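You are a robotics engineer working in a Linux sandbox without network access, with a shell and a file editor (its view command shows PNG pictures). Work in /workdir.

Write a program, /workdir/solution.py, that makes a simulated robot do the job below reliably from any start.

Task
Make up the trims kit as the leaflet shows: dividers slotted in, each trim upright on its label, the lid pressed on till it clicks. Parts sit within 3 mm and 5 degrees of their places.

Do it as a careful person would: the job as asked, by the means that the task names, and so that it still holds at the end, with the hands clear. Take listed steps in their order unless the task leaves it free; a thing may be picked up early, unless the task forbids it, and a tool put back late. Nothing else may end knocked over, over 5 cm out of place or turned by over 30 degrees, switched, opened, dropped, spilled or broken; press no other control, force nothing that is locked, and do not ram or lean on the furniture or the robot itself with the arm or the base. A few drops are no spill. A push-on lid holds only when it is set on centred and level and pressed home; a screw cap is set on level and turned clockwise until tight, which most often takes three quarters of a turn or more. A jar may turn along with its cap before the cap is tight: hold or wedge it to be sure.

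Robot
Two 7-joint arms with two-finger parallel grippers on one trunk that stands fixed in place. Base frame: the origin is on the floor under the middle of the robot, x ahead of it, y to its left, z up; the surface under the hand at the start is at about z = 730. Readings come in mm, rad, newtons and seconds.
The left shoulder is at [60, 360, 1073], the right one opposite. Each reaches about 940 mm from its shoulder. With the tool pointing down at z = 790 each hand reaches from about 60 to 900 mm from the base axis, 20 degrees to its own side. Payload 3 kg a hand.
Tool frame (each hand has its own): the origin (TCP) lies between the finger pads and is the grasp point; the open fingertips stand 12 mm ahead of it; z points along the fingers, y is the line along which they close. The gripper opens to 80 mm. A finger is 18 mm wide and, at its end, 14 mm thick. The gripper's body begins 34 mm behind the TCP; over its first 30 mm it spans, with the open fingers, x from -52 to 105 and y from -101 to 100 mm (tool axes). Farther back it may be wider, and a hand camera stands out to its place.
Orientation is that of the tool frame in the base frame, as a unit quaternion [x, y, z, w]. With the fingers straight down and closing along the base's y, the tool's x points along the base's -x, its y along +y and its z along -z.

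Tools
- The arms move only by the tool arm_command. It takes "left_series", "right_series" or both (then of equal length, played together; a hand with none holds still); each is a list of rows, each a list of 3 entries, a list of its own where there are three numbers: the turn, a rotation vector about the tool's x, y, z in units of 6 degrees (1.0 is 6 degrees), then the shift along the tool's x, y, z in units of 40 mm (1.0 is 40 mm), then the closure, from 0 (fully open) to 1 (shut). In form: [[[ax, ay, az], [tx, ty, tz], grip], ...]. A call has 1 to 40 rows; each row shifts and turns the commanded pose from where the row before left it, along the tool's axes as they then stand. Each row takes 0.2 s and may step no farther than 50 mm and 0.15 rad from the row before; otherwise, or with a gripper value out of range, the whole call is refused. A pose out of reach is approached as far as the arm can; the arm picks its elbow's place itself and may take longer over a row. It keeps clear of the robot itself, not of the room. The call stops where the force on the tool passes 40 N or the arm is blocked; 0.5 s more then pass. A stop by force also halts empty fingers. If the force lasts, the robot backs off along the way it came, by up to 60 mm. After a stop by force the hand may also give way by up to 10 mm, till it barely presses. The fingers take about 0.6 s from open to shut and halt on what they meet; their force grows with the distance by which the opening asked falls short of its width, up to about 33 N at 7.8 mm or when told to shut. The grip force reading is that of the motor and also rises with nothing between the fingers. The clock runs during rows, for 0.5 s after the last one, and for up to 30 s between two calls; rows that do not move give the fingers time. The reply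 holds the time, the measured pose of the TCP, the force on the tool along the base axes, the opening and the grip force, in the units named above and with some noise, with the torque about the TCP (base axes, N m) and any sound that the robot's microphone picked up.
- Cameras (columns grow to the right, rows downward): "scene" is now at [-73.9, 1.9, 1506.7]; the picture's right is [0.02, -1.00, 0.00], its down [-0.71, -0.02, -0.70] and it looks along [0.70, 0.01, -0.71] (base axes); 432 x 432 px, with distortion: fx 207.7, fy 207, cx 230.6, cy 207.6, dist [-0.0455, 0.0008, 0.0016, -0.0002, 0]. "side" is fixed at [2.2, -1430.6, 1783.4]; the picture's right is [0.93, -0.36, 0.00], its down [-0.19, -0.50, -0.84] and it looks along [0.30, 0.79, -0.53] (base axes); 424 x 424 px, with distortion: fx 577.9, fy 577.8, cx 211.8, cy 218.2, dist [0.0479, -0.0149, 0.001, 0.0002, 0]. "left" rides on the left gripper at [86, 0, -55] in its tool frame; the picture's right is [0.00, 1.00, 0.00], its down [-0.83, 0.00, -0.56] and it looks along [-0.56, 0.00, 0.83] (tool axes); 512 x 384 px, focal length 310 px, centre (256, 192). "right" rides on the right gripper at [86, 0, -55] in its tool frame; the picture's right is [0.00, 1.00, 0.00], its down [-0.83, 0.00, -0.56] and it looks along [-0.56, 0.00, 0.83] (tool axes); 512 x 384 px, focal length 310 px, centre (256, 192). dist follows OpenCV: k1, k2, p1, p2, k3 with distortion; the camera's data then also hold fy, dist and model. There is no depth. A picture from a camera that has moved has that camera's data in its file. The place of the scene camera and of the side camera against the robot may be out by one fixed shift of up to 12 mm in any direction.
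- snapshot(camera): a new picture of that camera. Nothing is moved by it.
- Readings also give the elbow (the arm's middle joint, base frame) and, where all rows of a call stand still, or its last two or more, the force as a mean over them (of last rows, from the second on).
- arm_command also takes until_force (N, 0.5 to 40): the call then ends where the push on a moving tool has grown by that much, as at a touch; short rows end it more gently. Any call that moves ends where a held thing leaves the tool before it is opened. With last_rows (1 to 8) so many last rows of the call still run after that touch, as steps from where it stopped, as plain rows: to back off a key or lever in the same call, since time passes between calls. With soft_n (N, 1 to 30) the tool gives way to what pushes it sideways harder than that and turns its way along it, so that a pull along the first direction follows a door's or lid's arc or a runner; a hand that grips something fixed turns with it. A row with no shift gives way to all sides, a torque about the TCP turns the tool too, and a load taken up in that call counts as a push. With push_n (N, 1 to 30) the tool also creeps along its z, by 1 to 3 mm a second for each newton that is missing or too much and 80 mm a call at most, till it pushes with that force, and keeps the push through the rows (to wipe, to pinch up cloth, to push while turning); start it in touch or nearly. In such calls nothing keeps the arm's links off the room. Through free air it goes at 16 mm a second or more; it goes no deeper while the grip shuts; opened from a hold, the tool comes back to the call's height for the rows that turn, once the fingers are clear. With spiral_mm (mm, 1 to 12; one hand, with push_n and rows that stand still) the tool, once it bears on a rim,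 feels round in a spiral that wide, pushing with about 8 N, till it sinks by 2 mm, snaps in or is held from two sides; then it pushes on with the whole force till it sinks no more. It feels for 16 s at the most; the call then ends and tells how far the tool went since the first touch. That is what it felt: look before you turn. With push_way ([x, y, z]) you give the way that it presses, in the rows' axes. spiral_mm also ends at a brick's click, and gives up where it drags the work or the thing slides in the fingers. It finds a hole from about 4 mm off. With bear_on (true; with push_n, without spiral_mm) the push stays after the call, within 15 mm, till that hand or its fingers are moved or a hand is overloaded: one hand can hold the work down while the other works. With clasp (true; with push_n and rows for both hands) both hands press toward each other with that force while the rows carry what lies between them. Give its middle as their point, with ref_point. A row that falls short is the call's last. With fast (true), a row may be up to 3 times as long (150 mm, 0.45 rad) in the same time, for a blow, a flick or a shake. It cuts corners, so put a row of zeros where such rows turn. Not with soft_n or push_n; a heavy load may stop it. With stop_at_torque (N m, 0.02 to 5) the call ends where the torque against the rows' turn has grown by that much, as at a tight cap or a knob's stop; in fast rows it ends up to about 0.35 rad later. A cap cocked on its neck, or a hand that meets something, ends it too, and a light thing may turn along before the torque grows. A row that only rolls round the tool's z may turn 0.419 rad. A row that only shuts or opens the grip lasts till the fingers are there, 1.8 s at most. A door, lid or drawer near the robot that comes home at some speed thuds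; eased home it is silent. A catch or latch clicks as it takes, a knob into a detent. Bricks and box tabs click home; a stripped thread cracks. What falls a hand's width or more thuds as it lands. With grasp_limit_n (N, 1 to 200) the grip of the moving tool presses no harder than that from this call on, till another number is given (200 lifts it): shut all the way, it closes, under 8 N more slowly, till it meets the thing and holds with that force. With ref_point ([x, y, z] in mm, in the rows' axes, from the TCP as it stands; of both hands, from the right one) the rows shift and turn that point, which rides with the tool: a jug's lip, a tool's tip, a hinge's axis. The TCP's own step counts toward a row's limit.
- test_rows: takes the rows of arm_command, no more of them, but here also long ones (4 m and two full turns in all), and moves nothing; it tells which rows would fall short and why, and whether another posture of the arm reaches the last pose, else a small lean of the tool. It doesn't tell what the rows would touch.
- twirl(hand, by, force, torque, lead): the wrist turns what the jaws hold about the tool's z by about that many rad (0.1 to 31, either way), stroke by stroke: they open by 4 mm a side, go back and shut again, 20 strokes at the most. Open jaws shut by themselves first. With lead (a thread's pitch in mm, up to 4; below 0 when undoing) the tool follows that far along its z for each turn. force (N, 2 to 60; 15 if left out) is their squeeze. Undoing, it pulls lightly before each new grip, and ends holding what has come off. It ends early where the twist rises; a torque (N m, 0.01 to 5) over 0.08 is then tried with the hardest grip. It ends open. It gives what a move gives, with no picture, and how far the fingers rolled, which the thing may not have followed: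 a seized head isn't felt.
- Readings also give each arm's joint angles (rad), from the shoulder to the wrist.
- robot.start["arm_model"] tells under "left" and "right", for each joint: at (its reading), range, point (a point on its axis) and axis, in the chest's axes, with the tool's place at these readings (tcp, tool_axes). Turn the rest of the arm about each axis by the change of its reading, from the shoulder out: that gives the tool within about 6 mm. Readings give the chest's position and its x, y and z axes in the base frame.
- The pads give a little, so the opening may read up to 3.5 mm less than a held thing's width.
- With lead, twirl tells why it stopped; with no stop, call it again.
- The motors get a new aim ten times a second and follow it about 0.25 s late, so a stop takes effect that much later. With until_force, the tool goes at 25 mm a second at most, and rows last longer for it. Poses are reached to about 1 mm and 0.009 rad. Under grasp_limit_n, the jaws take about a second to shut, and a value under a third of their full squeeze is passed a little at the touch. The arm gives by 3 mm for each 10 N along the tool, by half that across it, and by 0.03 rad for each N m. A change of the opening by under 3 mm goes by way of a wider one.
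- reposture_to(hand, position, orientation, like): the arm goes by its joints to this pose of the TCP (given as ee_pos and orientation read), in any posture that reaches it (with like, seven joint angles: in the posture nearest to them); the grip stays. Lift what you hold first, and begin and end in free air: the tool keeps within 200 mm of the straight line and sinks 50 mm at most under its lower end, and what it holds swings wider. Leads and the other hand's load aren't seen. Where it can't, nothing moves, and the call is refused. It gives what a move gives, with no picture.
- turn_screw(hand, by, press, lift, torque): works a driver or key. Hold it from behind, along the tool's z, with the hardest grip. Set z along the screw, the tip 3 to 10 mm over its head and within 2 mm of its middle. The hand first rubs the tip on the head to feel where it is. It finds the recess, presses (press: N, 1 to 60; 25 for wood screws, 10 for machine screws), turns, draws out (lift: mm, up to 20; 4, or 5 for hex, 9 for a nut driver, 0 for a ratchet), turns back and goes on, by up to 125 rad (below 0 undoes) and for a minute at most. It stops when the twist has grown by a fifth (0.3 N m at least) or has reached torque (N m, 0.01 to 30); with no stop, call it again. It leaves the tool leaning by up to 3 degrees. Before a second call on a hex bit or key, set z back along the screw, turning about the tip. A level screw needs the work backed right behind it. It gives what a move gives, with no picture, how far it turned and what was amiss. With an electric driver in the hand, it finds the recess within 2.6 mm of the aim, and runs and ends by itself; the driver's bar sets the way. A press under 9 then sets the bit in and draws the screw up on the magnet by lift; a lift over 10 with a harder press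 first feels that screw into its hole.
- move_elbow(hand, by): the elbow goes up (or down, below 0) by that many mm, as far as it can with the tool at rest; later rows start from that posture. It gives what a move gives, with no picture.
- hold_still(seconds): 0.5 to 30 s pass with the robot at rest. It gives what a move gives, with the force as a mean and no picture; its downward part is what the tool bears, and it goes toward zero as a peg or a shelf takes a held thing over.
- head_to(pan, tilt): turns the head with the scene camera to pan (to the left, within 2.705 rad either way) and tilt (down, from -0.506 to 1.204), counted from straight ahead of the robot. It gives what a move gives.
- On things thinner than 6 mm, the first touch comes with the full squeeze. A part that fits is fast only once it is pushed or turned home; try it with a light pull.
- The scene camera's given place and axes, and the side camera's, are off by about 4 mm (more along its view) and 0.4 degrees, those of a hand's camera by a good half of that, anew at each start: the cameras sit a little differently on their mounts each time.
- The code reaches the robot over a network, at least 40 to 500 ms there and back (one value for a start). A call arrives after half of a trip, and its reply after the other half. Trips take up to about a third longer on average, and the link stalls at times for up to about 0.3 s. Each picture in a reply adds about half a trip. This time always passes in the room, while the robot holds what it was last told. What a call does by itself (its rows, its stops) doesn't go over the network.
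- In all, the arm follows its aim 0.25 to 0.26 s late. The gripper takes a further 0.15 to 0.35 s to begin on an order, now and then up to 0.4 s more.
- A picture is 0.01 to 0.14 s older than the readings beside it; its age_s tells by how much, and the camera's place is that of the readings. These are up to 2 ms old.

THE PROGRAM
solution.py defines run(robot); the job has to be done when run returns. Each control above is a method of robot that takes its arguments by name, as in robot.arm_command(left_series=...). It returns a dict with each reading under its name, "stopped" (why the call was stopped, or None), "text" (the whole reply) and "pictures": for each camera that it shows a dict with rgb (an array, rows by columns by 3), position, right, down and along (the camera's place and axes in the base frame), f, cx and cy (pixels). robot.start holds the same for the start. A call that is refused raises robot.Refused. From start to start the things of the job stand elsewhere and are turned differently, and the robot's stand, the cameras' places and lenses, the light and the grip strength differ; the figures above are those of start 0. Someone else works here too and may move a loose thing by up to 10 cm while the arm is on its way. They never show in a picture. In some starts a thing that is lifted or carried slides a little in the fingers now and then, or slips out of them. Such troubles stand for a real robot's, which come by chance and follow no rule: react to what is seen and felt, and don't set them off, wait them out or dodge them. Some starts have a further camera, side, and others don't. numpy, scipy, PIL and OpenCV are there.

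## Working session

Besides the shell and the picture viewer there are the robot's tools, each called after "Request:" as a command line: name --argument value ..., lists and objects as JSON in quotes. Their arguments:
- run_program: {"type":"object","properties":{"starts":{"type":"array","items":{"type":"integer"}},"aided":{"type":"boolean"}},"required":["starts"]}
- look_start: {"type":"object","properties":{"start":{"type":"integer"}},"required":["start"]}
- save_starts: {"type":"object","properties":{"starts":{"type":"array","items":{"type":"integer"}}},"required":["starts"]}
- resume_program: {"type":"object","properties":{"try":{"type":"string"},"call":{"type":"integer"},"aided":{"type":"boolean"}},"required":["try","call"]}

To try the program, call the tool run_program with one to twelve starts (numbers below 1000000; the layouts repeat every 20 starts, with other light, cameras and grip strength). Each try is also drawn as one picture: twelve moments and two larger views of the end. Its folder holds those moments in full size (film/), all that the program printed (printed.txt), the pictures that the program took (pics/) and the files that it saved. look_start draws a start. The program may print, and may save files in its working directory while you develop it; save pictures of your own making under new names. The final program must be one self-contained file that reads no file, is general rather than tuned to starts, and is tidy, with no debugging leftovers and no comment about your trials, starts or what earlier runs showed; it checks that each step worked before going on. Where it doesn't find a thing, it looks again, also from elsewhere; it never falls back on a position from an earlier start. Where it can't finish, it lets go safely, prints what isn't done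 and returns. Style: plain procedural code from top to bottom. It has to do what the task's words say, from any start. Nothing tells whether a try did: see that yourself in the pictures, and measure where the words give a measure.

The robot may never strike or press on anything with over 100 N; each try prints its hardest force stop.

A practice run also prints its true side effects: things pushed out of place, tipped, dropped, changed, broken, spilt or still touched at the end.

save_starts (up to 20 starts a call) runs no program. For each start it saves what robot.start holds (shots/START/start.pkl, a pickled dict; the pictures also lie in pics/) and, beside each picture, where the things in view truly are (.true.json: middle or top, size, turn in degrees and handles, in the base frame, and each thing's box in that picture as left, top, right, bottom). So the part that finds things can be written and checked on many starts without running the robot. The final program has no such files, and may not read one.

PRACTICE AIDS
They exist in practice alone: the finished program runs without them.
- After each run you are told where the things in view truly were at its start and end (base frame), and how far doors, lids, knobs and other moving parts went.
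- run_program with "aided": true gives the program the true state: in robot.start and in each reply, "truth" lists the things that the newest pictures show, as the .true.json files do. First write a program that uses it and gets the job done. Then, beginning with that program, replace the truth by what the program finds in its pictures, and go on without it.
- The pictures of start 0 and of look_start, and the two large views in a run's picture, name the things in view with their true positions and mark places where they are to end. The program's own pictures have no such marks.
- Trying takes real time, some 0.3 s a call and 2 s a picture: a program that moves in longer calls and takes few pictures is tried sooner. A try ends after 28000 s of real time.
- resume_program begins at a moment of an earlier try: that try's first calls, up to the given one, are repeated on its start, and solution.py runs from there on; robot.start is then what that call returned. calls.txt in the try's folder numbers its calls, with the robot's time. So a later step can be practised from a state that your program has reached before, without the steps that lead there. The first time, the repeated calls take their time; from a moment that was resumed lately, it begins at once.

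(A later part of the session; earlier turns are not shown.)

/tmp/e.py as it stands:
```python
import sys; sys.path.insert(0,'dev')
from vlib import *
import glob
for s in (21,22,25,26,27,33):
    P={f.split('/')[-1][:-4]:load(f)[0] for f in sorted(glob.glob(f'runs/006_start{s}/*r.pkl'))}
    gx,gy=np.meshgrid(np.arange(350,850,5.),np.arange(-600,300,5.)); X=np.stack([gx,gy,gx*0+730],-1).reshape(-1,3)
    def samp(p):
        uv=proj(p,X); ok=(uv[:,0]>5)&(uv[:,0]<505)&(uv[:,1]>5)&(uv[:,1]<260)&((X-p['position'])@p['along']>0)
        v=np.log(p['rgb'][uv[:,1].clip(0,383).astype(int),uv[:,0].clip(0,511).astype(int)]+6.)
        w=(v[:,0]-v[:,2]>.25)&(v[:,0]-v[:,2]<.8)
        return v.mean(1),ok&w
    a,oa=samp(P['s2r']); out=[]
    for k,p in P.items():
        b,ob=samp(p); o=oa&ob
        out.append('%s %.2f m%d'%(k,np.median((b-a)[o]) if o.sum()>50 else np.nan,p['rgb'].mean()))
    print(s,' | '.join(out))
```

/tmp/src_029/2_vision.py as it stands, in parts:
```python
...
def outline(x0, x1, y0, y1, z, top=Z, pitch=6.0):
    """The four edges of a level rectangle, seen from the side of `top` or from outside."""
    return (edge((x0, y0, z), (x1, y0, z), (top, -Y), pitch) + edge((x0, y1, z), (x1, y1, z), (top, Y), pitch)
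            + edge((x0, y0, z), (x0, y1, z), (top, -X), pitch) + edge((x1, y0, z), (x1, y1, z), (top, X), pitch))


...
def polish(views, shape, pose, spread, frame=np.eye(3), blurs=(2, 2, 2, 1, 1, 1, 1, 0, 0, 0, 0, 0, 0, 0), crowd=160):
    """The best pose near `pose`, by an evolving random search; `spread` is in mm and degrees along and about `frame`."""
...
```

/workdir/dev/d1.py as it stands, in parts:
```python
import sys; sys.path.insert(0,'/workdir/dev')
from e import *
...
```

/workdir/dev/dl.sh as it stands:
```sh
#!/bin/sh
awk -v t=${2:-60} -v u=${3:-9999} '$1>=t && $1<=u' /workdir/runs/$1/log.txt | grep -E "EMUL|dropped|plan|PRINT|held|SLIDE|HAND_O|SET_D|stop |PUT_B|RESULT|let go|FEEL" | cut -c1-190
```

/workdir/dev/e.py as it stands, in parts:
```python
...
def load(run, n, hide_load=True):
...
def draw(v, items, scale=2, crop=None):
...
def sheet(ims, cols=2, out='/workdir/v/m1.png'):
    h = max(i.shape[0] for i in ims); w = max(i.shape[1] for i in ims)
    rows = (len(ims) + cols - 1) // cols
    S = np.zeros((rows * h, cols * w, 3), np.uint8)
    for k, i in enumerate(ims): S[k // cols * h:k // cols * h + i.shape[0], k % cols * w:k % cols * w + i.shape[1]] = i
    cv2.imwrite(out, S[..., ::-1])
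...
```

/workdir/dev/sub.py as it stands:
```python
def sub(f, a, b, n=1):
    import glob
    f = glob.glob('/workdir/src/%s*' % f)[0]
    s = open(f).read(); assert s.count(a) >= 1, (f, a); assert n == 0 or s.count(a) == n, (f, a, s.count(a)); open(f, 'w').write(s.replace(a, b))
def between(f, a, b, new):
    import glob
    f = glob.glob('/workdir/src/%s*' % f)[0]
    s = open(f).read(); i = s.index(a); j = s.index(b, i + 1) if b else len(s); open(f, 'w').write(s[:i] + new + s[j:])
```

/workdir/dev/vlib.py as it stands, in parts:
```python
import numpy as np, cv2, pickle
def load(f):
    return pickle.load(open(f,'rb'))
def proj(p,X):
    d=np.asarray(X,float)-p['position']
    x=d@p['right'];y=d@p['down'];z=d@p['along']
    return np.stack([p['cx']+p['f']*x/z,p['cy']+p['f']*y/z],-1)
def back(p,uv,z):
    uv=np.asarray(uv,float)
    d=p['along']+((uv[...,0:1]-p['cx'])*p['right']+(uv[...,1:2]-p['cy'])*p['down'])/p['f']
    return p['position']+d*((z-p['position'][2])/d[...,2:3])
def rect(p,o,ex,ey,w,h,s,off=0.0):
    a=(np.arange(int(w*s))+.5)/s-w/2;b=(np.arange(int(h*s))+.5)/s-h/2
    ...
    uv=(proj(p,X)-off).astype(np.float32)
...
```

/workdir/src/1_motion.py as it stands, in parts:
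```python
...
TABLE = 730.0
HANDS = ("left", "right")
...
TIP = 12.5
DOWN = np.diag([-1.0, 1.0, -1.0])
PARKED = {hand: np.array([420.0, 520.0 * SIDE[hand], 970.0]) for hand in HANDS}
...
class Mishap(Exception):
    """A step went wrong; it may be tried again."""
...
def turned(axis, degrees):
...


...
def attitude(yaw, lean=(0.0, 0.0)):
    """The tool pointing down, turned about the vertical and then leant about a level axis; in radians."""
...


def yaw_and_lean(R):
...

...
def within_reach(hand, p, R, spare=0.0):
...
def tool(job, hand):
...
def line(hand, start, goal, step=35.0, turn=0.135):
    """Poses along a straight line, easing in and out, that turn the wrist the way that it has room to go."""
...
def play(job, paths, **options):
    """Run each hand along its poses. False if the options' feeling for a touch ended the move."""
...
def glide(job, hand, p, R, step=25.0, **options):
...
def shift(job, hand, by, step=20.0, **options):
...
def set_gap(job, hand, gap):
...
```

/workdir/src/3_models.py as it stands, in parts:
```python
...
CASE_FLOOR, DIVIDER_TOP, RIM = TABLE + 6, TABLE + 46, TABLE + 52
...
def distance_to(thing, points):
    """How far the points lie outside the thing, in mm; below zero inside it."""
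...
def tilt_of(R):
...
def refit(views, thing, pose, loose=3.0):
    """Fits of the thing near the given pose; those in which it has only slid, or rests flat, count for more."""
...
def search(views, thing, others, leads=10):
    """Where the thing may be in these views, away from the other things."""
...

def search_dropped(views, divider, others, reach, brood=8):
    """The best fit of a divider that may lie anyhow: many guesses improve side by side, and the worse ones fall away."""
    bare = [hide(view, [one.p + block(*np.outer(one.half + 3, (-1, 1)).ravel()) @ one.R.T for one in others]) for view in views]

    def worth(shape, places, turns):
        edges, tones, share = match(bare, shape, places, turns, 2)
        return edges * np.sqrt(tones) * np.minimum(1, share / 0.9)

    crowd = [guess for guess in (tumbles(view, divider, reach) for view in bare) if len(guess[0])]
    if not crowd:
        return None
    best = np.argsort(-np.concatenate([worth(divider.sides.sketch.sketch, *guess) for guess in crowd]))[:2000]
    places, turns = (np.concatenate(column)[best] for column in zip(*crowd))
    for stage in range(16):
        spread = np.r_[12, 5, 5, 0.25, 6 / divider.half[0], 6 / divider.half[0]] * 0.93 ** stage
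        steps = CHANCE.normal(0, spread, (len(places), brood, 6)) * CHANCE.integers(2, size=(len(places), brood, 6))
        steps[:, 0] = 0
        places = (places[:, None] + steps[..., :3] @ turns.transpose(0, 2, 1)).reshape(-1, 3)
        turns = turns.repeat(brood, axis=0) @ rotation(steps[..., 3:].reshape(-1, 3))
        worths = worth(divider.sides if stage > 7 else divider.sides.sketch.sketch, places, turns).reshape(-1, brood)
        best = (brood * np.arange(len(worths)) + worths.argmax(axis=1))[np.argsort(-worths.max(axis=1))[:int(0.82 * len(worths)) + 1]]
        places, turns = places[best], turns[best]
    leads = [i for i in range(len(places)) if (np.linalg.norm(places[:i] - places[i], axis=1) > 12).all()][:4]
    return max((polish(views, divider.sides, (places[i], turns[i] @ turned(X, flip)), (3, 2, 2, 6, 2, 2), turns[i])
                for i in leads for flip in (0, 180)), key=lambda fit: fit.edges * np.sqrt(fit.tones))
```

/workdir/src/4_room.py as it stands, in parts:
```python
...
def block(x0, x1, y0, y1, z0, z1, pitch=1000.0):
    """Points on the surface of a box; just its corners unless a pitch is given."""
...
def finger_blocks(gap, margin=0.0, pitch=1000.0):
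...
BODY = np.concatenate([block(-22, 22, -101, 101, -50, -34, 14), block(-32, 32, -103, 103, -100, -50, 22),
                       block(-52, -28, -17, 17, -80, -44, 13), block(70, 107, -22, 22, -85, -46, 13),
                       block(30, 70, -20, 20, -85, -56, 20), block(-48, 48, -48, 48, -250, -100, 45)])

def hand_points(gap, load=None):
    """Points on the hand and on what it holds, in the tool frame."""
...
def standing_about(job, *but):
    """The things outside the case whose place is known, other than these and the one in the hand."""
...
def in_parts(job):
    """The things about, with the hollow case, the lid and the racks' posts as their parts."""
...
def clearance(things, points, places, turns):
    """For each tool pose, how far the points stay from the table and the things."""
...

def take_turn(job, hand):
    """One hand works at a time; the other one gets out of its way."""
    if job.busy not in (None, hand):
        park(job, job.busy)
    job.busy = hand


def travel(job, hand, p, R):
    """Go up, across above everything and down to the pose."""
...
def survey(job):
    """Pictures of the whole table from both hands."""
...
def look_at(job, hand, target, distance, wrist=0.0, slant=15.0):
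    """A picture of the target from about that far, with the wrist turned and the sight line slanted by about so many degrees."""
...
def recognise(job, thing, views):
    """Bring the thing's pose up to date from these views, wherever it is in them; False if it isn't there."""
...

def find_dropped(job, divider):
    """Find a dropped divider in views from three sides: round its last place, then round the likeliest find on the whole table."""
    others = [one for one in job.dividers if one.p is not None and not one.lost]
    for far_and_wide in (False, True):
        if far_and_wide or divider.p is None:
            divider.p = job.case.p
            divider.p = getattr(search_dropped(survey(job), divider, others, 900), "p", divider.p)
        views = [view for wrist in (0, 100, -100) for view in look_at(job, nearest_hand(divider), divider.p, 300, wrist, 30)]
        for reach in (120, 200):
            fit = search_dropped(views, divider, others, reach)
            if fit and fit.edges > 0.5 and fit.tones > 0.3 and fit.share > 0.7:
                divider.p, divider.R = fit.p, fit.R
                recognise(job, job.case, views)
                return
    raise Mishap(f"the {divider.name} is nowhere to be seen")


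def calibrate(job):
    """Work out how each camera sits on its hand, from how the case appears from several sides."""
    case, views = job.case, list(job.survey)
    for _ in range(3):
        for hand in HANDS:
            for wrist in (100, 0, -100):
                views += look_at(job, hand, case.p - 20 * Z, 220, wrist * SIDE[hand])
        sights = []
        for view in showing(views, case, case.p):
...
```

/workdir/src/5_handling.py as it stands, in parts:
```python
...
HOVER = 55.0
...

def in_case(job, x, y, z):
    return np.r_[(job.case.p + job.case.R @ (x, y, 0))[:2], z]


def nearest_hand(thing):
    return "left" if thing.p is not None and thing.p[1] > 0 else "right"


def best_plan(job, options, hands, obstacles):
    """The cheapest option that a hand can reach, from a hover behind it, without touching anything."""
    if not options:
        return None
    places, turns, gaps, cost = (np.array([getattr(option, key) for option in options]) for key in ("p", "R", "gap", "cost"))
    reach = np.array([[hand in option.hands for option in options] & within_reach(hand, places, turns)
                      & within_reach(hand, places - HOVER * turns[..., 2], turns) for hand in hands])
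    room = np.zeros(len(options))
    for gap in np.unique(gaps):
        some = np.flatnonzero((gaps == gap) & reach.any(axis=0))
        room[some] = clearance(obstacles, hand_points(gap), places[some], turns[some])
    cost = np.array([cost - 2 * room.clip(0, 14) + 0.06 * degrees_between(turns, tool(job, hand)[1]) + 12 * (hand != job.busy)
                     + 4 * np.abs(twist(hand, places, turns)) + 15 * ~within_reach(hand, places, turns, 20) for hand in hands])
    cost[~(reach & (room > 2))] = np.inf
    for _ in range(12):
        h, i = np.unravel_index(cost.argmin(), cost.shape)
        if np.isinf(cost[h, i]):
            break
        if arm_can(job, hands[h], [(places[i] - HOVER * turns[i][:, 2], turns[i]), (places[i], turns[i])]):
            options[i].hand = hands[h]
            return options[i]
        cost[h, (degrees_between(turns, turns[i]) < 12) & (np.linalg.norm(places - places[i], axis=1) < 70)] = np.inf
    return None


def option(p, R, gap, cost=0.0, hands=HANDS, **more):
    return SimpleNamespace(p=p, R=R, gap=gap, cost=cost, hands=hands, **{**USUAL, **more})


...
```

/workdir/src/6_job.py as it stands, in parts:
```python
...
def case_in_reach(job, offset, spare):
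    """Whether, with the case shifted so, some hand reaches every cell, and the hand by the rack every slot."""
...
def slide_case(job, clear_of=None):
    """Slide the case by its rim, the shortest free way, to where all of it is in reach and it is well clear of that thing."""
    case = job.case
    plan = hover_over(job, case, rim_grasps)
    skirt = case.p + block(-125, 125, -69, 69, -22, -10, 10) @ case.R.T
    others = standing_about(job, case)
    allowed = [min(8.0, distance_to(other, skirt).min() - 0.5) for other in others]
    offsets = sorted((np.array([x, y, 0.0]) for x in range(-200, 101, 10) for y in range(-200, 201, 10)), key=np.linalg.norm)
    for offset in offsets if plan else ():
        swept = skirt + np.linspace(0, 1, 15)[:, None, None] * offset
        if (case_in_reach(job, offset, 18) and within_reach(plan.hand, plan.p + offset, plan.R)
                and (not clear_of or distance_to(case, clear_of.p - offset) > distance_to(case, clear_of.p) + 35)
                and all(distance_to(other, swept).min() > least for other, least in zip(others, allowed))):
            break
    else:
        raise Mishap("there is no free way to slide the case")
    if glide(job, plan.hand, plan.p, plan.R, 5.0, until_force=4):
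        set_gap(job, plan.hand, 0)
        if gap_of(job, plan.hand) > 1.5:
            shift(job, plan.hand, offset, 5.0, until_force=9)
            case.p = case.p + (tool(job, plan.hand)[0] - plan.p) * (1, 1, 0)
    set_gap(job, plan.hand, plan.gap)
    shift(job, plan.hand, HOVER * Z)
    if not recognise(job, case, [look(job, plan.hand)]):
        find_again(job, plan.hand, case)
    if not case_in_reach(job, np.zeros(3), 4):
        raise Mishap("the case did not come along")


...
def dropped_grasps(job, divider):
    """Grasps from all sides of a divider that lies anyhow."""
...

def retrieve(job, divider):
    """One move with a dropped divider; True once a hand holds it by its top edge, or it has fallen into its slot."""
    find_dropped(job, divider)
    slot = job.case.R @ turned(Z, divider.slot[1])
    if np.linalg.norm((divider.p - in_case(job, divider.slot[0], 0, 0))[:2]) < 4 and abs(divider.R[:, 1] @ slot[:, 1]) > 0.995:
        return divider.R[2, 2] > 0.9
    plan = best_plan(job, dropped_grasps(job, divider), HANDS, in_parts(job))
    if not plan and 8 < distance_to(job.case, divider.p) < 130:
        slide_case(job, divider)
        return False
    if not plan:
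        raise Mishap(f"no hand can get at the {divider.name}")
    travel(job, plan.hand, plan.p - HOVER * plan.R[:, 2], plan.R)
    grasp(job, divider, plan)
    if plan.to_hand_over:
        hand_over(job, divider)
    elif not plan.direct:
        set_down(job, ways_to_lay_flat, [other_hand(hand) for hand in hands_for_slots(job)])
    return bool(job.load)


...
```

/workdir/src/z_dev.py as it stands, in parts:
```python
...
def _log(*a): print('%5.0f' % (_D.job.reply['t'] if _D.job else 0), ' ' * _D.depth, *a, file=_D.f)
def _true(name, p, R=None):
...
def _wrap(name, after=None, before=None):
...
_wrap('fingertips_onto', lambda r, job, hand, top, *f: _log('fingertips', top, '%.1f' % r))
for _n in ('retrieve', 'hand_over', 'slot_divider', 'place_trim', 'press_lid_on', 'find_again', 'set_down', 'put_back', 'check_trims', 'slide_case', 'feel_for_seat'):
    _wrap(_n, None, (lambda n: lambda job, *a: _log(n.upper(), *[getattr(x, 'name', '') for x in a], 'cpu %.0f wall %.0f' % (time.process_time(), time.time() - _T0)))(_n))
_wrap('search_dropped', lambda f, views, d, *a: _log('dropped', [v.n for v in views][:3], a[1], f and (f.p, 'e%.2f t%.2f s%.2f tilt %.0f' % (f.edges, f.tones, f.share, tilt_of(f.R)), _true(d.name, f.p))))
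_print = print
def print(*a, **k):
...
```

```bash
cd /workdir && dev/dl.sh 032_start2 207 400; echo; dev/dl.sh 032_start1 300 400;  echo; dev/dl.sh 032_start4 150 330; python3 dev/e.py 032_start2 20 22 28 30
```

```text
  207    dropped [28, 29, 30] 120 (array([ 690.9, -323.2,  736.5]), 'e1.03 t0.68 s1.80 tilt 94', 'ERR [-0.1 -0.2  0.5] tilt 94 yaw -160.0')
  207    plan 496 ('right', array([ 704.3, -319.8,  748.7]), 'lean 6 gap 53 cost 162', '', 'endwise', '')
  225    stop right [703.9, -320.1, 746.2] [0.9, -0.4, 0.6] gap 53.9
  236  PRINT the fingers did not close on the long divider; trying again
  250    dropped [31, 32, 33] 120 (array([ 689.9, -312.7,  731.9]), 'e1.16 t0.69 s1.87 tilt 91', 'ERR [-0.1  0.3  0.9] tilt 90 yaw -161.0')
  250    plan 496 ('right', array([ 677.1, -316.9,  747.9]), 'lean 1 gap 54 cost 150', '', 'endwise', '')
  262    stop right [677.5, -317.1, 748.3] [-0.5, 1.3, -0.2] gap 53.4
  265    stop right [677.6, -317.1, 748.2] [-0.4, 0.2, 0.8] gap 53.4
  271  PRINT the fingers did not close on the long divider; trying again
  285    dropped [34, 35, 36] 120 (array([ 690.2, -312.9,  731.9]), 'e1.20 t0.69 s1.87 tilt 90', 'ERR [0.2 0.1 0.9] tilt 90 yaw -161.0')
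  285    plan 496 ('right', array([ 677.4, -317.2,  747.9]), 'lean 0 gap 54 cost 150', '', 'endwise', '')
  301    stop right [678.1, -317.5, 748.2] [-0.1, -0.4, 0.8] gap 54.3
  307  PRINT the fingers did not close on the long divider; trying again
  321    dropped [37, 38, 39] 120 (array([ 689.8, -313.1,  732.6]), 'e1.05 t0.68 s1.87 tilt 91', 'ERR [-0.2 -0.1  1.6] tilt 90 yaw -161.0')
  321    plan 496 ('right', array([ 702.4, -308.5,  748.6]), 'lean 1 gap 54 cost 150', '', 'endwise', '')
  337    stop right [701.8, -309.4, 749.3] [0.9, -0.3, 1.1] gap 54.2
  344  PRINT the fingers did not close on the long divider; trying again
  347  RESULT BAD [(444.8, 3, 'case lid'), (387.7, 0, 'orange button pot'), (370.1, 0, 'white spool')] tilt 90

  302   EMULATED SLIP row 5 of 23 [ 675.3 -390.9  834.1]
  303  PRINT the short divider slipped out of the fingers; trying again
  318    dropped [30, 31, 32] 120 (array([ 665.5, -397.8,  771.1]), 'e0.85 t0.50 s2.12 tilt 0', 'ERR [-0.5  0.2  1.1] tilt 0 yaw -93.0')
  318    plan 784 ('right', array([ 664.9, -411.4,  786. ]), 'lean 0 gap 17 cost 20', 'direct', '', '')
  338    held short divider  2.4 [13.1 -0.  14.6] pitch 0.0
  351   stop right [687.1, -42.4, 771.6] [-0.6, 0.2, -0.7] gap 2.4
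  354   let go [687.1 -42.4 771.6] gap 2.4 -> 12.0 [-0.6, 0.2, -0.7]
  357   plan 4 ('right', array([ 700.8, -308.5,  773. ]), 'lean 0 gap 17 cost 1', '', '', '')
  362   plan 4 ('right', array([ 700.9, -308.3,  773. ]), 'lean 0 gap 17 cost 1', '', '', '')
  372   held short divider  2.6 [-13.4   0.   15. ] pitch 0.2
  379   EMULATED SLIP row 15 of 18 [ 661.9 -103.8  828.6]
  380  PRINT the short divider slipped out of the fingers; trying again
  394    dropped [35, 36, 37] 120 (array([ 749.7, -314.2,  781.3]), 'e0.41 t0.64 s1.32 tilt 157', 'ERR [  74.7 -207.2    6.3] tilt 3 yaw -176.0')
  394    dropped [35, 36, 37] 200 (array([ 737.7, -368.4,  724.1]), 'e0.43 t0.52 s1.61 tilt 154', 'ERR [  62.7 -261.4  -50.9] tilt 3 yaw -176.0')

  161    stop right [466.5, -450.1, 744.2] [0.4, 0.6, -0.6] gap 53.8
  168    held long divider ENDWISE 38.9 [-56.    0.    8.1] pitch 118.8
  168    HAND_OVER long divider cpu 57 wall 305
  189     let go [483.6  -6.6 905.4] gap 38.9 -> 60.0 [0.9, 1.1, 0.5]
  210   stop left [503.4, -252.0, 770.9] [-0.7, 0.2, 2.3] gap 2.5
  213   let go [ 503.4 -252.   770.9] gap 2.5 -> 12.0 [-0.7, 0.2, 2.3]
  224   plan 4 ('right', array([ 591.1, -458.3,  773. ]), 'lean 0 gap 17 cost 1', '', '', '')
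  230   plan 4 ('right', array([ 591.3, -458.2,  773. ]), 'lean 0 gap 17 cost 1', '', '', '')
  242   held short divider  2.1 [-13.6  -0.   14.9] pitch 0.3
  248   EMULATED SLIP row 4 of 14 [ 509.7 -366.9  834.4]
  249  PRINT the short divider slipped out of the fingers; trying again
  265    dropped [25, 26, 27] 120 (array([ 524. , -393.4,  737.9]), 'e1.05 t0.58 s1.85 tilt 75', 'ERR [ 0.  -0.4  0.9] tilt 74 yaw -100.0')
  265    plan 360 ('right', array([ 525.3, -380. ,  750.5]), 'lean 5 gap 53 cost 162', '', 'endwise', '')
  288    stop right [525.3, -380.9, 748.0] [0.0, -0.6, -0.1] gap 54.1
  295  PRINT the fingers did not close on the short divider; trying again
  311    dropped [28, 29, 30] 120 (array([ 505. , -390.6,  732.6]), 'e1.05 t0.64 s2.13 tilt 89', 'ERR [-0.  -0.6  1.6] tilt 90 yaw -97.0')
  311    plan 248 None
  311    SLIDE_CASE short divider cpu 72 wall 490
  311     plan 24 ('right', array([ 513.1, -318.7,  789. ]), 'lean 0 gap 18 cost 9', '', '', '')
  323     plan 24 ('right', array([ 512.8, -318.9,  789. ]), 'lean 0 gap 18 cost 9', '', '', '')
```

View /workdir/v/m1.png

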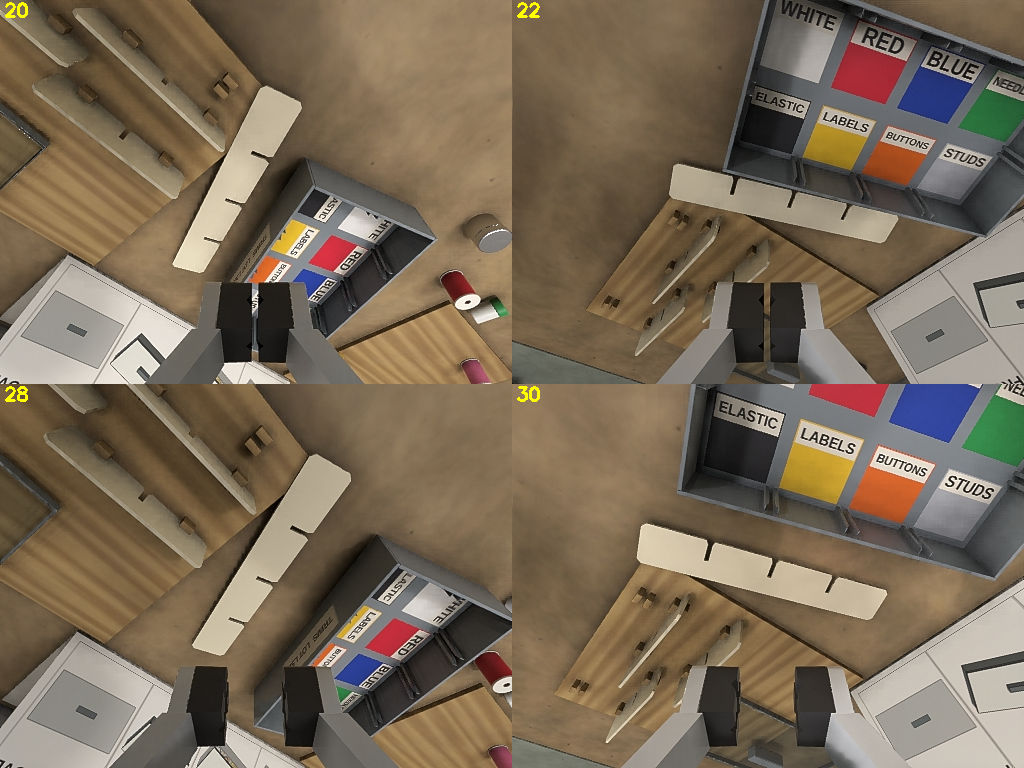

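```bash
cd /workdir && grep -h " dropped" runs/031_*/log.txt runs/032_*/log.txt | sed -E "s/.*\] ([0-9]+) .*'(e[0-9.]+ t[0-9.]+ s[0-9.]+ tilt [0-9]+)'.*ERR (\[[^]]*\]).*/\2 \3 r\1/" | sort | awk '{k=$1 $2; if(k!=p) print; p=k}' | cut -c1-70 | head -40; python3 dev/e.py 032_start1 35 36 37
```

```text
e0.41 t0.64 s1.32 tilt 157 [  74.7 -207.2    6.3] r120
e0.43 t0.52 s1.61 tilt 154 [  62.7 -261.4  -50.9] r200
e0.48 t0.71 s1.89 tilt 22 [  57.7 -264.   -39.5] r120
e0.50 t0.52 s1.78 tilt 157 [ -95.5 -269.8  -17.2] r120
e0.51 t0.47 s2.08 tilt 157 [ -95.6 -249.4  -17.6] r120
e0.53 t0.50 s1.88 tilt 156 [ -95.9 -271.9  -17. ] r120
e0.59 t0.55 s1.71 tilt 159 [ -94.1 -242.5  -15.4] r120
e0.59 t0.62 s1.61 tilt 178 [ -86.1 -211.4  -13.6] r200
e0.64 t0.57 s0.81 tilt 36 [  32.1 -262.5   30.6] r900
e0.65 t0.43 s1.53 tilt 4 [ 5.1 -2.5  2.5] r120
e0.72 t0.42 s1.61 tilt 14 [-0.2 -0.2  0.8] r120
e0.74 t0.49 s2.13 tilt 0 [-0.1 -0.1  0.7] r120
e0.75 t0.44 s2.02 tilt 1 [ 0.  -0.1  0.5] r120
e0.75 t0.45 s2.08 tilt 0 [ 0.4 -0.1  0.5] r120
e0.75 t0.48 s2.04 tilt 1 [-0.1 -0.3  0.4] r120
e0.76 t0.33 s1.88 tilt 21 [-0.5 -0.1 -0.1] r120
e0.76 t0.45 s1.84 tilt 1 [ 0.4 -0.6  0.4] r120
e0.81 t0.46 s2.06 tilt 0 [-0.1  0.3  0.6] r120
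e0.83 t0.51 s2.06 tilt 0 [ 0.5 -0.6  0.4] r120
e0.83 t0.55 s1.75 tilt 77 [ 0.2 -0.4  0.8] r120
e0.85 t0.50 s2.12 tilt 0 [-0.5  0.2  1.1] r120
e0.86 t0.67 s1.59 tilt 90 [-0.2  0.5  0.1] r120
e0.94 t0.59 s1.61 tilt 86 [0.4 0.1 1.1] r120
e0.97 t0.61 s2.12 tilt 93 [-0.3  0.   1.2] r120
e0.97 t0.65 s1.80 tilt 71 [-0.  -0.1  1.4] r120
e1.01 t0.60 s1.99 tilt 95 [-0.5 -0.1  0.5] r120
e1.01 t0.61 s2.13 tilt 91 [-0.6 -0.3  1.6] r120
e1.01 t0.65 s2.13 tilt 92 [-0.6 -0.1  1.5] r120
e1.03 t0.68 s1.80 tilt 94 [-0.1 -0.2  0.5] r120
e1.04 t0.55 s1.73 tilt 88 [-0.7 -0.1 -0.2] r120
e1.04 t0.61 s2.12 tilt 91 [-0.7 -0.3  0.9] r120
e1.05 t0.58 s1.85 tilt 75 [ 0.  -0.4  0.9] r120
e1.05 t0.62 s2.13 tilt 91 [-0.5 -0.3  1.4] r120
e1.05 t0.64 s2.13 tilt 89 [-0.  -0.6  1.6] r120
e1.05 t0.68 s1.87 tilt 91 [-0.2 -0.1  1.6] r120
e1.06 t0.65 s2.06 tilt 95 [ 0.3 -0.4  0.6] r120
e1.07 t0.66 s1.82 tilt 92 [ 0.1 -0.3  0.7] r120
e1.08 t0.64 s1.82 tilt 90 [-0.1  0.6  0.1] r120
e1.08 t0.65 s2.06 tilt 95 [-0.2  0.2  0.5] r120
e1.11 t0.65 s1.87 tilt 94 [-0.5 -0.7  0.3] r120
```

View /workdir/v/m1.png

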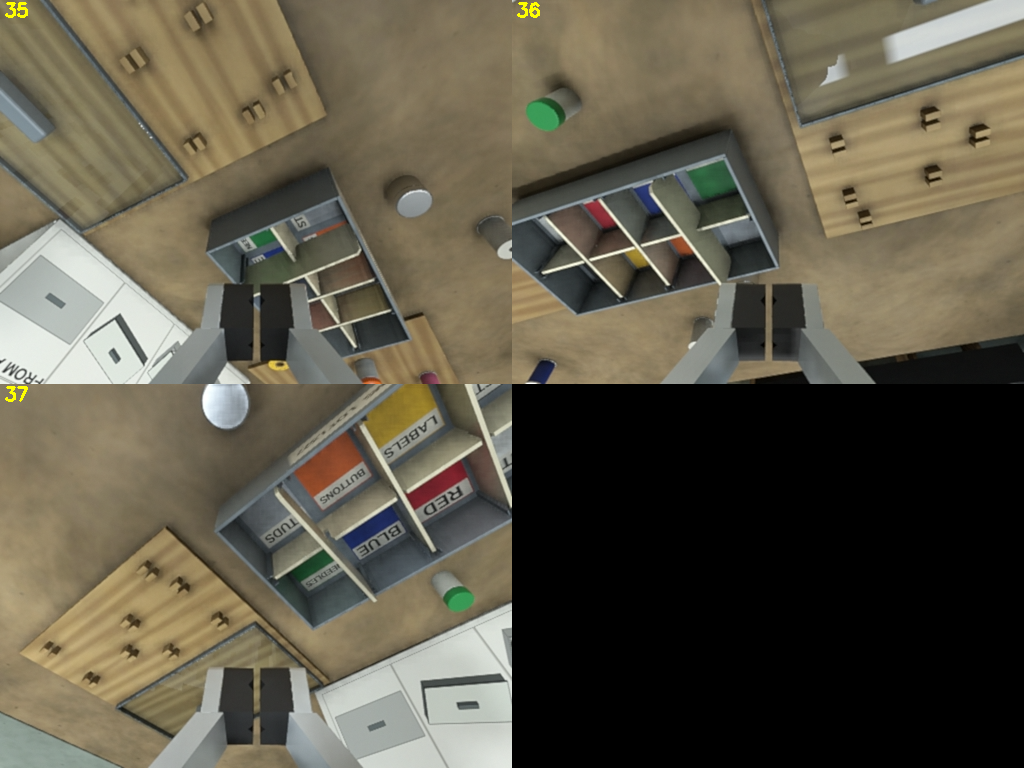

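```bash
cd /workdir && cat > /tmp/ed2.py <<'EOF'
import sys; sys.path.insert(0,'/workdir/dev')
from sub import *
sub('4', '''                       block(30, 70, -20, 20, -85, -56, 20), block(-48, 48, -48, 48, -250, -100, 45)])''',
'''                       block(30, 70, -20, 20, -85, -56, 20), block(-48, 48, -48, 48, -250, -100, 45),
                       [mark[0] for mark in outline(-22, 22, -101, 101, -34, pitch=4)]])''')
sub('5', '''    places, turns, gaps, cost = (np.array([getattr(option, key) for option in options]) for key in ("p", "R", "gap", "cost"))
''', '''    places, turns, gaps, sinks, cost = (np.array([getattr(option, key) for option in options]) for key in ("p", "R", "gap", "sink", "cost"))
    sunk = places + sinks[:, None] / 2 * turns[..., 2]
''')
sub('5', '''        room[some] = clearance(obstacles, hand_points(gap), places[some], turns[some])
''', '''        room[some] = np.minimum(clearance(obstacles, np.concatenate(finger_blocks(gap, pitch=8.0)), places[some], turns[some]),
                                clearance(obstacles, BODY, sunk[some], turns[some]))
''')
sub('4', '''def take_turn(job, hand):''', '''def free_shift(points, others, wanted):
    """The shortest wanted shift along the table that takes the points no closer to the others than 8 mm, or than they are."""
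    allowed = [min(8.0, distance_to(other, points).min() - 0.5) for other in others]
    for offset in sorted((np.array([x, y, 0.0]) for x in range(-200, 101, 10) for y in range(-200, 201, 10)), key=np.linalg.norm):
        swept = points + np.linspace(0, 1, 15)[:, None, None] * offset
        if wanted(offset) and all(distance_to(other, swept).min() > least for other, least in zip(others, allowed)):
            return offset
    return None


def take_turn(job, hand):''')
between('6', '''    skirt = case.p + block(-125''', '''    if glide(job, plan.hand, plan.p, plan.R, 5.0, until_force=4):''', '''
    def far_enough(offset):
        return (case_in_reach(job, offset, 18) and within_reach(plan.hand, plan.p + offset, plan.R)
                and (not clear_of or distance_to(case, clear_of.p - offset) > distance_to(case, clear_of.p) + 35))

    offset = plan and free_shift(case.p + block(-125, 125, -69, 69, -22, -10, 10) @ case.R.T, standing_about(job, case), far_enough)
    if offset is None:
        raise Mishap("there is no free way to slide the case")
''')
sub('6', '''def retrieve(job, divider):''', '''def drag_clear(job, divider):
    """Drag a divider that lies flat, with the fingertips on its face, to where a hand can span it; False if there is no way."""
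    others, (length, thickness, height) = in_parts(job), divider.half
    level = attitude(np.arctan2(divider.R[1, 0], divider.R[0, 0]))
    spans = [np.r_[(divider.p + x * level[:, 0])[:2], TABLE + TIP] + hand_points(60) @ level.T for x in (-55, 55)]
    presses = [option(divider.p + x * divider.R[:, 0] + (TIP + 8) * Z, turned(Z, yaw) @ level, 0.0, abs(x) / 3, sink=10.0)
               for x in length * np.linspace(-0.7, 0.7, 7) for yaw in range(0, 360, 10)]
    plan = abs(divider.R[2, 1]) > 0.9 and best_plan(job, presses, HANDS, others)
    if not plan:
        return False

    def roomy(offset):
        return (offset.any() and within_reach(plan.hand, plan.p + offset, plan.R) and (divider.p + offset)[0] > 330 + length
                and any(all(distance_to(other, span + offset).min() > 4 for other in others) for span in spans))

    face = divider.p + block(-length, length, 0, 0, -height, height, 10) @ divider.R.T + thickness * Z
    offset = free_shift(np.r_[face, plan.p - 6 * Z + BODY @ plan.R.T], others, roomy)
    if offset is None:
        return False
    travel(job, plan.hand, plan.p + HOVER * Z, plan.R)
    set_gap(job, plan.hand, 0)
    glide(job, plan.hand, plan.p - 12 * Z, plan.R, 4.0, until_force=3)
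    p, R = tool(job, plan.hand)
    play(job, {plan.hand: [(p, R)] * 3 + line(plan.hand, (p, R), (p + offset, R), 7.0)}, push_n=5)
    divider.p = divider.p + tool(job, plan.hand)[0] - p
    shift(job, plan.hand, HOVER * Z)
    return True


def retrieve(job, divider):''')
sub('6', '''    if not plan and 8 < distance_to(job.case, divider.p) < 130:
''', '''    if not (plan and (plan.direct or plan.to_hand_over)) and distance_to(job.case, divider.p) > 8 and drag_clear(job, divider):
        return False
    if not plan and 8 < distance_to(job.case, divider.p) < 130:
''')
sub('3', '''def search_dropped(views, divider, others, reach, brood=8):
    """The best fit of a divider that may lie anyhow: many guesses improve side by side, and the worse ones fall away."""''',
'''def search_dropped(views, divider, others, reach, hunches=(), brood=8):
    """The best fit of a divider that may lie anyhow: many guesses improve side by side, and the worse ones fall away."""''')
sub('3', '''    return max((polish(views, divider.sides, (places[i], turns[i] @ turned(X, flip)), (3, 2, 2, 6, 2, 2), turns[i])
                for i in leads for flip in (0, 180)), key=lambda fit: fit.edges * np.sqrt(fit.tones))''',
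'''    poses = [(places[i], turns[i] @ turned(X, flip)) for i in leads for flip in (0, 180)] + list(hunches)
    return max((polish(views, divider.sides, pose, (3, 2, 2, 6, 2, 2), pose[1]) for pose in poses),
               key=lambda fit: fit.edges * np.sqrt(fit.tones))''')
sub('z', "'slide_case', 'feel_for_seat'", "'slide_case', 'feel_for_seat', 'drag_clear'")
EOF
python3 /tmp/ed2.py && cat > dev/d2.py <<'EOF'
import sys; sys.path.insert(0,'/workdir/dev')
from e import *
import time
job, v = load('032_start1', 35)
views = [load('032_start1', n)[1] for n in (35,36,37)]
d = [t for t in job.dividers if not t.home][0]
d.lost=True
print(d.slot, job.case.p, d.p)
for z in (756, 766, 776, 786):
  for k in range(2):
    pose = in_case(job, d.slot[0], 0, z), job.case.R @ turned(Z, d.slot[1])
    f = polish(views, d.sides, pose, (3,2,2,6,2,2), pose[1])
    print(z, f.p, 'e%.2f t%.2f s%.2f tilt %.0f' % (f.edges, f.tones, f.share, tilt_of(f.R)), np.degrees(np.arctan2(f.R[1,0],f.R[0,0])))
ims=[draw(v,[(d.sides,f.p,f.R,(255,0,255))],1.5) for v in views]
sheet(ims)
EOF
python3 dev/d2.py
```

```text
(61.0, 90) [675.7 -43.1 756. ] [ 676.9 -182.4  750. ]
756 [ 674.  -103.3  770.2] e0.40 t0.31 s1.77 tilt 4 2.0909088833258194
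756 [ 674.2 -104.9  769.1] e0.37 t0.30 s1.77 tilt 11 0.4992901568992544
766 [ 674.5 -107.3  776.4] e0.57 t0.35 s1.75 tilt 3 3.7746676419646357
766 [ 674.5 -107.3  776.4] e0.57 t0.35 s1.75 tilt 3 3.7752553284820793
776 [ 674.5 -107.3  776.5] e0.57 t0.35 s1.75 tilt 3 3.7740732943438893
776 [ 674.5 -107.3  776.5] e0.57 t0.35 s1.75 tilt 3 3.769499987413252
786 [ 674.5 -107.3  776.6] e0.57 t0.35 s1.75 tilt 3 3.775733859886439
786 [ 674.5 -107.3  776.6] e0.57 t0.35 s1.75 tilt 3 3.7635575610935814
```

```bash
cd /workdir && cat > dev/d3.py <<'EOF'
import sys; sys.path.insert(0,'/workdir/dev')
from e import *
import re
for run in sorted(glob.glob('/workdir/runs/03[12]_start*')):
    run = run.split('/')[-1]
    seen=set()
    for l in open(f'/workdir/runs/{run}/log.txt'):
        m = re.search(r'dropped \[(\d+), (\d+), (\d+)\] 120', l)
        if not m: continue
        ns = [int(x) for x in m.groups()]
        job, v = load(run, ns[0])
        k = sum(t.home for t in job.dividers)
        if k in seen: continue
        seen.add(k)
        views = [load(run, n)[1] for n in ns]
        out=[]
        for d in job.dividers[max(0,k-1):k+1]:
            fits=[]
            for z in (756, 776):
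                pose = in_case(job, d.slot[0], 0, z), job.case.R @ turned(Z, d.slot[1])
                fits.append(polish(views, d.sides, pose, (3,2,2,3,2,2), pose[1]))
            f = max(fits, key=lambda f:f.merit)
            g = refit(views, d, (in_case(job, d.slot[0], 0, 756), pose[1]), 1.0)[0]
            out.append(('HOME' if d.home else 'lost', d.name[:2], (f.p-in_case(job, d.slot[0], 0, 756)).round().tolist(), 'e%.2f t%.2f s%.2f' % (f.edges, f.tones, f.share), 'top e%.2f t%.2f' % (g.edges, g.tones)))
        print(run[2:], ns[0], *out)
EOF
python3 dev/d3.py | tr -d "'" | cut -c1-190
```

```text
1_start0 20 (lost, lo, [4.0, -4.0, 16.0], e0.20 t0.14 s0.86, top e0.02 t0.46)
1_start0 25 (HOME, lo, [-0.0, -1.0, 0.0], e0.47 t0.31 s1.52, top e0.42 t0.58) (lost, sh, [-1.0, -4.0, -1.0], e0.17 t0.15 s1.74, top e0.16 t0.13)
1_start0 30 (HOME, sh, [1.0, 3.0, -3.0], e0.47 t0.32 s0.97, top e0.35 t0.56) (lost, sh, [-4.0, -1.0, -1.0], e0.14 t0.15 s1.61, top e0.11 t0.10)
1_start6 20 (lost, lo, [1.0, -7.0, 3.0], e0.38 t0.04 s0.77, top e0.28 t0.16)
1_start6 25 (HOME, lo, [-1.0, 0.0, 2.0], e0.60 t0.45 s0.90, top e0.47 t0.48) (lost, sh, [2.0, 4.0, 1.0], e0.22 t0.32 s0.45, top e0.30 t0.00)
1_start6 30 (HOME, sh, [-1.0, -3.0, 1.0], e0.53 t0.28 s1.05, top e0.48 t0.49) (lost, sh, [-4.0, -3.0, 5.0], e0.17 t0.18 s1.67, top e0.13 t0.12)
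1_start6 35 (HOME, sh, [-0.0, 3.0, 1.0], e0.60 t0.25 s1.53, top e0.56 t0.60) (lost, sh, [-1.0, -3.0, 24.0], e0.76 t0.33 s1.88, top e0.23 t0.23)
2_start1 20 (lost, lo, [-2.0, 4.0, 22.0], e0.33 t0.04 s0.42, top e0.22 t0.26)
2_start1 25 (HOME, lo, [1.0, -3.0, 2.0], e0.35 t0.33 s1.26, top e0.30 t0.71) (lost, sh, [5.0, 4.0, 1.0], e0.33 t0.12 s1.04, top e0.29 t0.09)
2_start1 30 (HOME, sh, [-0.0, 1.0, 1.0], e0.55 t0.32 s0.86, top e0.52 t0.50) (lost, sh, [-2.0, 3.0, 26.0], e0.39 t0.30 s0.80, top e0.23 t0.13)
2_start1 35 (HOME, sh, [-1.0, 3.0, 1.0], e0.61 t0.22 s1.64, top e0.49 t0.76) (lost, sh, [-2.0, -3.0, 21.0], e0.57 t0.35 s1.75, top e0.21 t0.30)
2_start2 20 (lost, lo, [-3.0, -1.0, 14.0], e0.41 t0.04 s1.31, top e0.16 t0.14)
2_start4 20 (lost, lo, [-2.0, -2.0, -5.0], e0.48 t0.01 s0.78, top e0.23 t0.19)
2_start4 25 (HOME, lo, [-2.0, 0.0, 0.0], e0.52 t0.42 s0.83, top e0.27 t0.54) (lost, sh, [-3.0, -3.0, 21.0], e0.26 t0.07 s0.49, top e0.12 t0.35)
2_start4 38 (HOME, sh, [0.0, 0.0, -0.0], e0.00 t0.00 s0.00, top e0.00 t0.00) (lost, sh, [-5.0, 8.0, 2.0], e-0.01 t0.17 s0.23, top e0.22 t0.04)
2_start4 43 (HOME, sh, [0.0, -0.0, 0.0], e0.00 t0.00 s0.00, top e0.27 t0.00) (lost, sh, [-0.0, -7.0, 15.0], e0.27 t0.04 s0.28, top e0.22 t0.15)
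2_start5 25 (HOME, lo, [6.0, -8.0, 18.0], e0.15 t0.11 s1.59, top e0.09 t0.42) (lost, sh, [-2.0, 2.0, -3.0], e0.48 t0.05 s1.32, top e0.34 t0.09)
2_start8 20 (lost, lo, [1.0, 1.0, -4.0], e0.24 t0.11 s1.49, top e0.14 t0.36)
2_start8 25 (HOME, lo, [-1.0, -2.0, 1.0], e0.58 t0.33 s1.76, top e0.45 t0.61) (lost, sh, [-2.0, -12.0, 21.0], e0.62 t0.47 s1.69, top e0.26 t0.32)
2_start8 33 (HOME, sh, [2.0, -0.0, 0.0], e0.58 t0.24 s1.29, top e0.36 t0.51) (lost, sh, [3.0, -3.0, 1.0], e0.29 t0.13 s1.70, top e0.21 t0.13)
2_start9 20 (lost, lo, [-3.0, -5.0, 5.0], e0.22 t0.09 s1.71, top e0.13 t0.37)
2_start9 28 (HOME, lo, [-0.0, -0.0, 2.0], e0.61 t0.17 s1.04, top e0.53 t0.44) (lost, sh, [-2.0, -2.0, 20.0], e0.10 t0.14 s0.82, top e0.15 t0.09)
2_start9 33 (HOME, sh, [-0.0, 4.0, 0.0], e0.41 t0.30 s1.06, top e0.39 t0.57) (lost, sh, [3.0, -4.0, 16.0], e0.10 t0.15 s1.42, top e0.18 t0.12)
2_start9 38 (HOME, sh, [-1.0, -2.0, 2.0], e0.45 t0.28 s1.42, top e0.38 t0.59) (lost, sh, [2.0, 2.0, -1.0], e0.15 t0.11 s1.20, top e0.13 t0.09)
```

```bash
cd /workdir && cat > /tmp/ed3.py <<'EOF'
import sys; sys.path.insert(0,'/workdir/dev')
from sub import *
sub('3', 'def search_dropped(views, divider, others, reach, hunches=(), brood=8):', 'def search_dropped(views, divider, others, reach, brood=8):')
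sub('3', '''    poses = [(places[i], turns[i] @ turned(X, flip)) for i in leads for flip in (0, 180)] + list(hunches)
    return max((polish(views, divider.sides, pose, (3, 2, 2, 6, 2, 2), pose[1]) for pose in poses),
               key=lambda fit: fit.edges * np.sqrt(fit.tones))''',
'''    return max((polish(views, divider.sides, (places[i], turns[i] @ turned(X, flip)), (3, 2, 2, 6, 2, 2), turns[i])
                for i in leads for flip in (0, 180)), key=lambda fit: fit.edges * np.sqrt(fit.tones))''')
between('4', 'def find_dropped(job, divider):', 'def calibrate', '''def in_case(job, x, y, z):
    return np.r_[(job.case.p + job.case.R @ (x, y, 0))[:2], z]


def seat_of(job, divider):
    return in_case(job, divider.slot[0], 0, CASE_FLOOR + 20), job.case.R @ turned(Z, divider.slot[1])


def dropped_in(job, views, divider, others):
    """The fit of a dropped divider that lies in the open or, half hidden, has fallen some way into its slot; else None."""
    for reach in (120, 200):
        fit = search_dropped(views, divider, others, reach)
        if fit and fit.edges > 0.62 and fit.tones > 0.3 and fit.share > 0.7:
            return fit
    p, R = seat_of(job, divider)
    fits = [polish(views, divider.shape, (p, R), (1, 1, 1, 0, 0, 1)), polish(views, divider.sides, (p + 20 * Z, R), (3, 2, 2, 3, 2, 2), R)]
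    return max((fit for fit in fits if fit.quality > 0.14), key=lambda fit: fit.quality, default=None)


def find_dropped(job, divider):
    """Find a dropped divider in views from three sides: round its last place, the case and the likeliest find on the whole table."""
    others = [one for one in job.dividers if one.p is not None and not one.lost]
    for place in [divider.p] * (divider.p is not None) + [job.case.p, None]:
        divider.p = job.case.p if place is None else place
        if place is None:
            divider.p = getattr(search_dropped(survey(job), divider, others, 900), "p", divider.p)
        views = [view for wrist in (0, 100, -100) for view in look_at(job, nearest_hand(divider), divider.p, 300, wrist, 30)]
        recognise(job, job.case, views)
        fit = dropped_in(job, views, divider, others)
        if fit:
            divider.p, divider.R = fit.p, fit.R
            return
    raise Mishap(f"the {divider.name} is nowhere to be seen")


''')
sub('5', '''def in_case(job, x, y, z):
    return np.r_[(job.case.p + job.case.R @ (x, y, 0))[:2], z]


''', '')
between('6', '''    slot = job.case.R @ turned(Z, divider.slot[1])
    if np.linalg''', '''    plan = best_plan(job, dropped_grasps''', '''    seat, slot = seat_of(job, divider)
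    if np.linalg.norm(divider.p - seat) < 8 and abs(divider.R[:, 1] @ slot[:, 1]) > 0.995 and divider.R[2, 2] > 0:
        return True
''')
sub('z', "_print = print", "_wrap('dropped_in', lambda f, job, views, d, *a: _log('dropped_in', f and (f.p, 'e%.2f t%.2f s%.2f tilt %.0f' % (f.edges, f.tones, f.share, tilt_of(f.R)), _true(d.name, f.p))))\n_print = print")
EOF
python3 /tmp/ed3.py && cat > dev/d4.py <<'EOF'
import sys; sys.path.insert(0,'/workdir/dev')
from e import *
import e, time
class Stop(Exception): pass
def fake_travel(job, hand, p, R): print('  travel', hand, p, 'yaw', np.degrees(yaw_and_lean(R)[0]).round()); raise Stop
e.travel = fake_travel
e.arm_can = lambda *a: True
e.tool = lambda job, hand: (PARKED[hand], DOWN)
fs = e.free_shift
def free_shift2(*a):
    r = fs(*a); print('  shift', r); return r
e.free_shift = free_shift2
for run, n in (('031_start0',33),('032_start2',23),('032_start2',26),('032_start2',34),('032_start4',31),('032_start8',36)):
    job, v = load(run, n)
    d = [t for t in job.dividers if not t.home][0]; d.lost=True
    t0=time.time()
    plan = best_plan(job, dropped_grasps(job, d), HANDS, in_parts(job))
    print(run, n, d.p, round(tilt_of(d.R)), 'case', job.case.p, plan and (plan.p, plan.endwise, plan.to_hand_over))
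    try: print('  drag', drag_clear(job, d))
    except Stop: pass
    print('  %.1f s' % (time.time()-t0))
EOF
python3 dev/d4.py
```

```text
031_start0 33 [ 665.  -135.8  736.2] 95 case [679.2  24.2 756. ] None
  shift [-80.  10.   0.]
  travel right [ 679.4 -140.7  812.3] yaw 81.0
  2.6 s
032_start2 23 [ 690.8 -333.2  737. ] 95 case [ 692.9 -205.   756. ] None
  shift None
  drag False
  23.6 s
032_start2 26 [ 690.5 -323.7  736.3] 94 case [ 692.3 -205.4  756. ] None
  shift None
  drag False
  23.9 s
032_start2 34 [ 689.9 -312.7  731.9] 91 case [ 672.  -174.3  756. ] None
  shift [-80.   0.   0.]
  travel right [ 689.9 -312.7  807.4] yaw 99.0
  2.5 s
032_start4 31 [ 505.  -390.6  732.6] 89 case [ 478.4 -253.5  756. ] None
  shift [-10. -10.   0.]
  travel right [ 505.  -390.6  808.1] yaw 73.0
  1.6 s
032_start8 36 [ 641.4 -288.1  732.5] 92 case [ 631.6 -133.   756. ] None
  shift None
  drag False
  20.4 s
```

```bash
cd /workdir && cat > /tmp/ed4.py <<'EOF'
import sys; sys.path.insert(0,'/workdir/dev')
from sub import *
between('4', 'def free_shift(points', 'def take_turn', '''def free_shift(points, others, margin, wanted):
    """The shortest wanted shift along the table that takes the points no closer to the others than the margin, or than they are."""
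    gaps = sorted(((distance_to(other, points).min(), other) for other in others), key=lambda gap: gap[0])
    for offset in sorted((np.array([x, y, 0.0]) for x in range(-200, 101, 10) for y in range(-200, 201, 10)), key=np.linalg.norm):
        swept = points + np.linspace(1, 0, 15, endpoint=False)[:, None, None] * offset
        if all(distance_to(other, swept).min() > min(margin, gap - 0.5) for gap, other in gaps if gap < 300) and wanted(offset):
            return offset
    return None


''')
sub('6', "standing_about(job, case), far_enough)", "standing_about(job, case), 8, far_enough)")
sub('6', '''    offset = free_shift(np.r_[face, plan.p - 6 * Z + BODY @ plan.R.T], others, roomy)
''', '''    in_the_way = [other for other in others if other.half[2] > 4 or distance_to(other, face).min() > 3]
    offset = free_shift(np.r_[face, plan.p - 6 * Z + BODY @ plan.R.T], in_the_way, 1, roomy)
''')
EOF
python3 /tmp/ed4.py && python3 dev/d4.py
```

```text
031_start0 33 [ 665.  -135.8  736.2] 95 case [679.2  24.2 756. ] None
  shift [-70.  20.   0.]
  travel right [ 679.4 -140.7  812.3] yaw 81.0
  3.1 s
032_start2 23 [ 690.8 -333.2  737. ] 95 case [ 692.9 -205.   756. ] None
  shift [-90. -10.   0.]
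  travel right [ 690.8 -333.2  812.5] yaw 102.0
  5.8 s
032_start2 26 [ 690.5 -323.7  736.3] 94 case [ 692.3 -205.4  756. ] None
  shift [-80. -20.   0.]
  travel right [ 690.5 -323.7  811.8] yaw 110.0
  5.5 s
032_start2 34 [ 689.9 -312.7  731.9] 91 case [ 672.  -174.3  756. ] None
  shift [ 60. -20.   0.]
  travel right [ 689.9 -312.7  807.4] yaw 99.0
  7.9 s
032_start4 31 [ 505.  -390.6  732.6] 89 case [ 478.4 -253.5  756. ] None
  shift [-10. -10.   0.]
  travel right [ 505.  -390.6  808.1] yaw 73.0
  1.6 s
032_start8 36 [ 641.4 -288.1  732.5] 92 case [ 631.6 -133.   756. ] None
  shift [-70.   0.   0.]
  travel right [ 656.3 -290.7  808. ] yaw 90.0
  5.3 s
```

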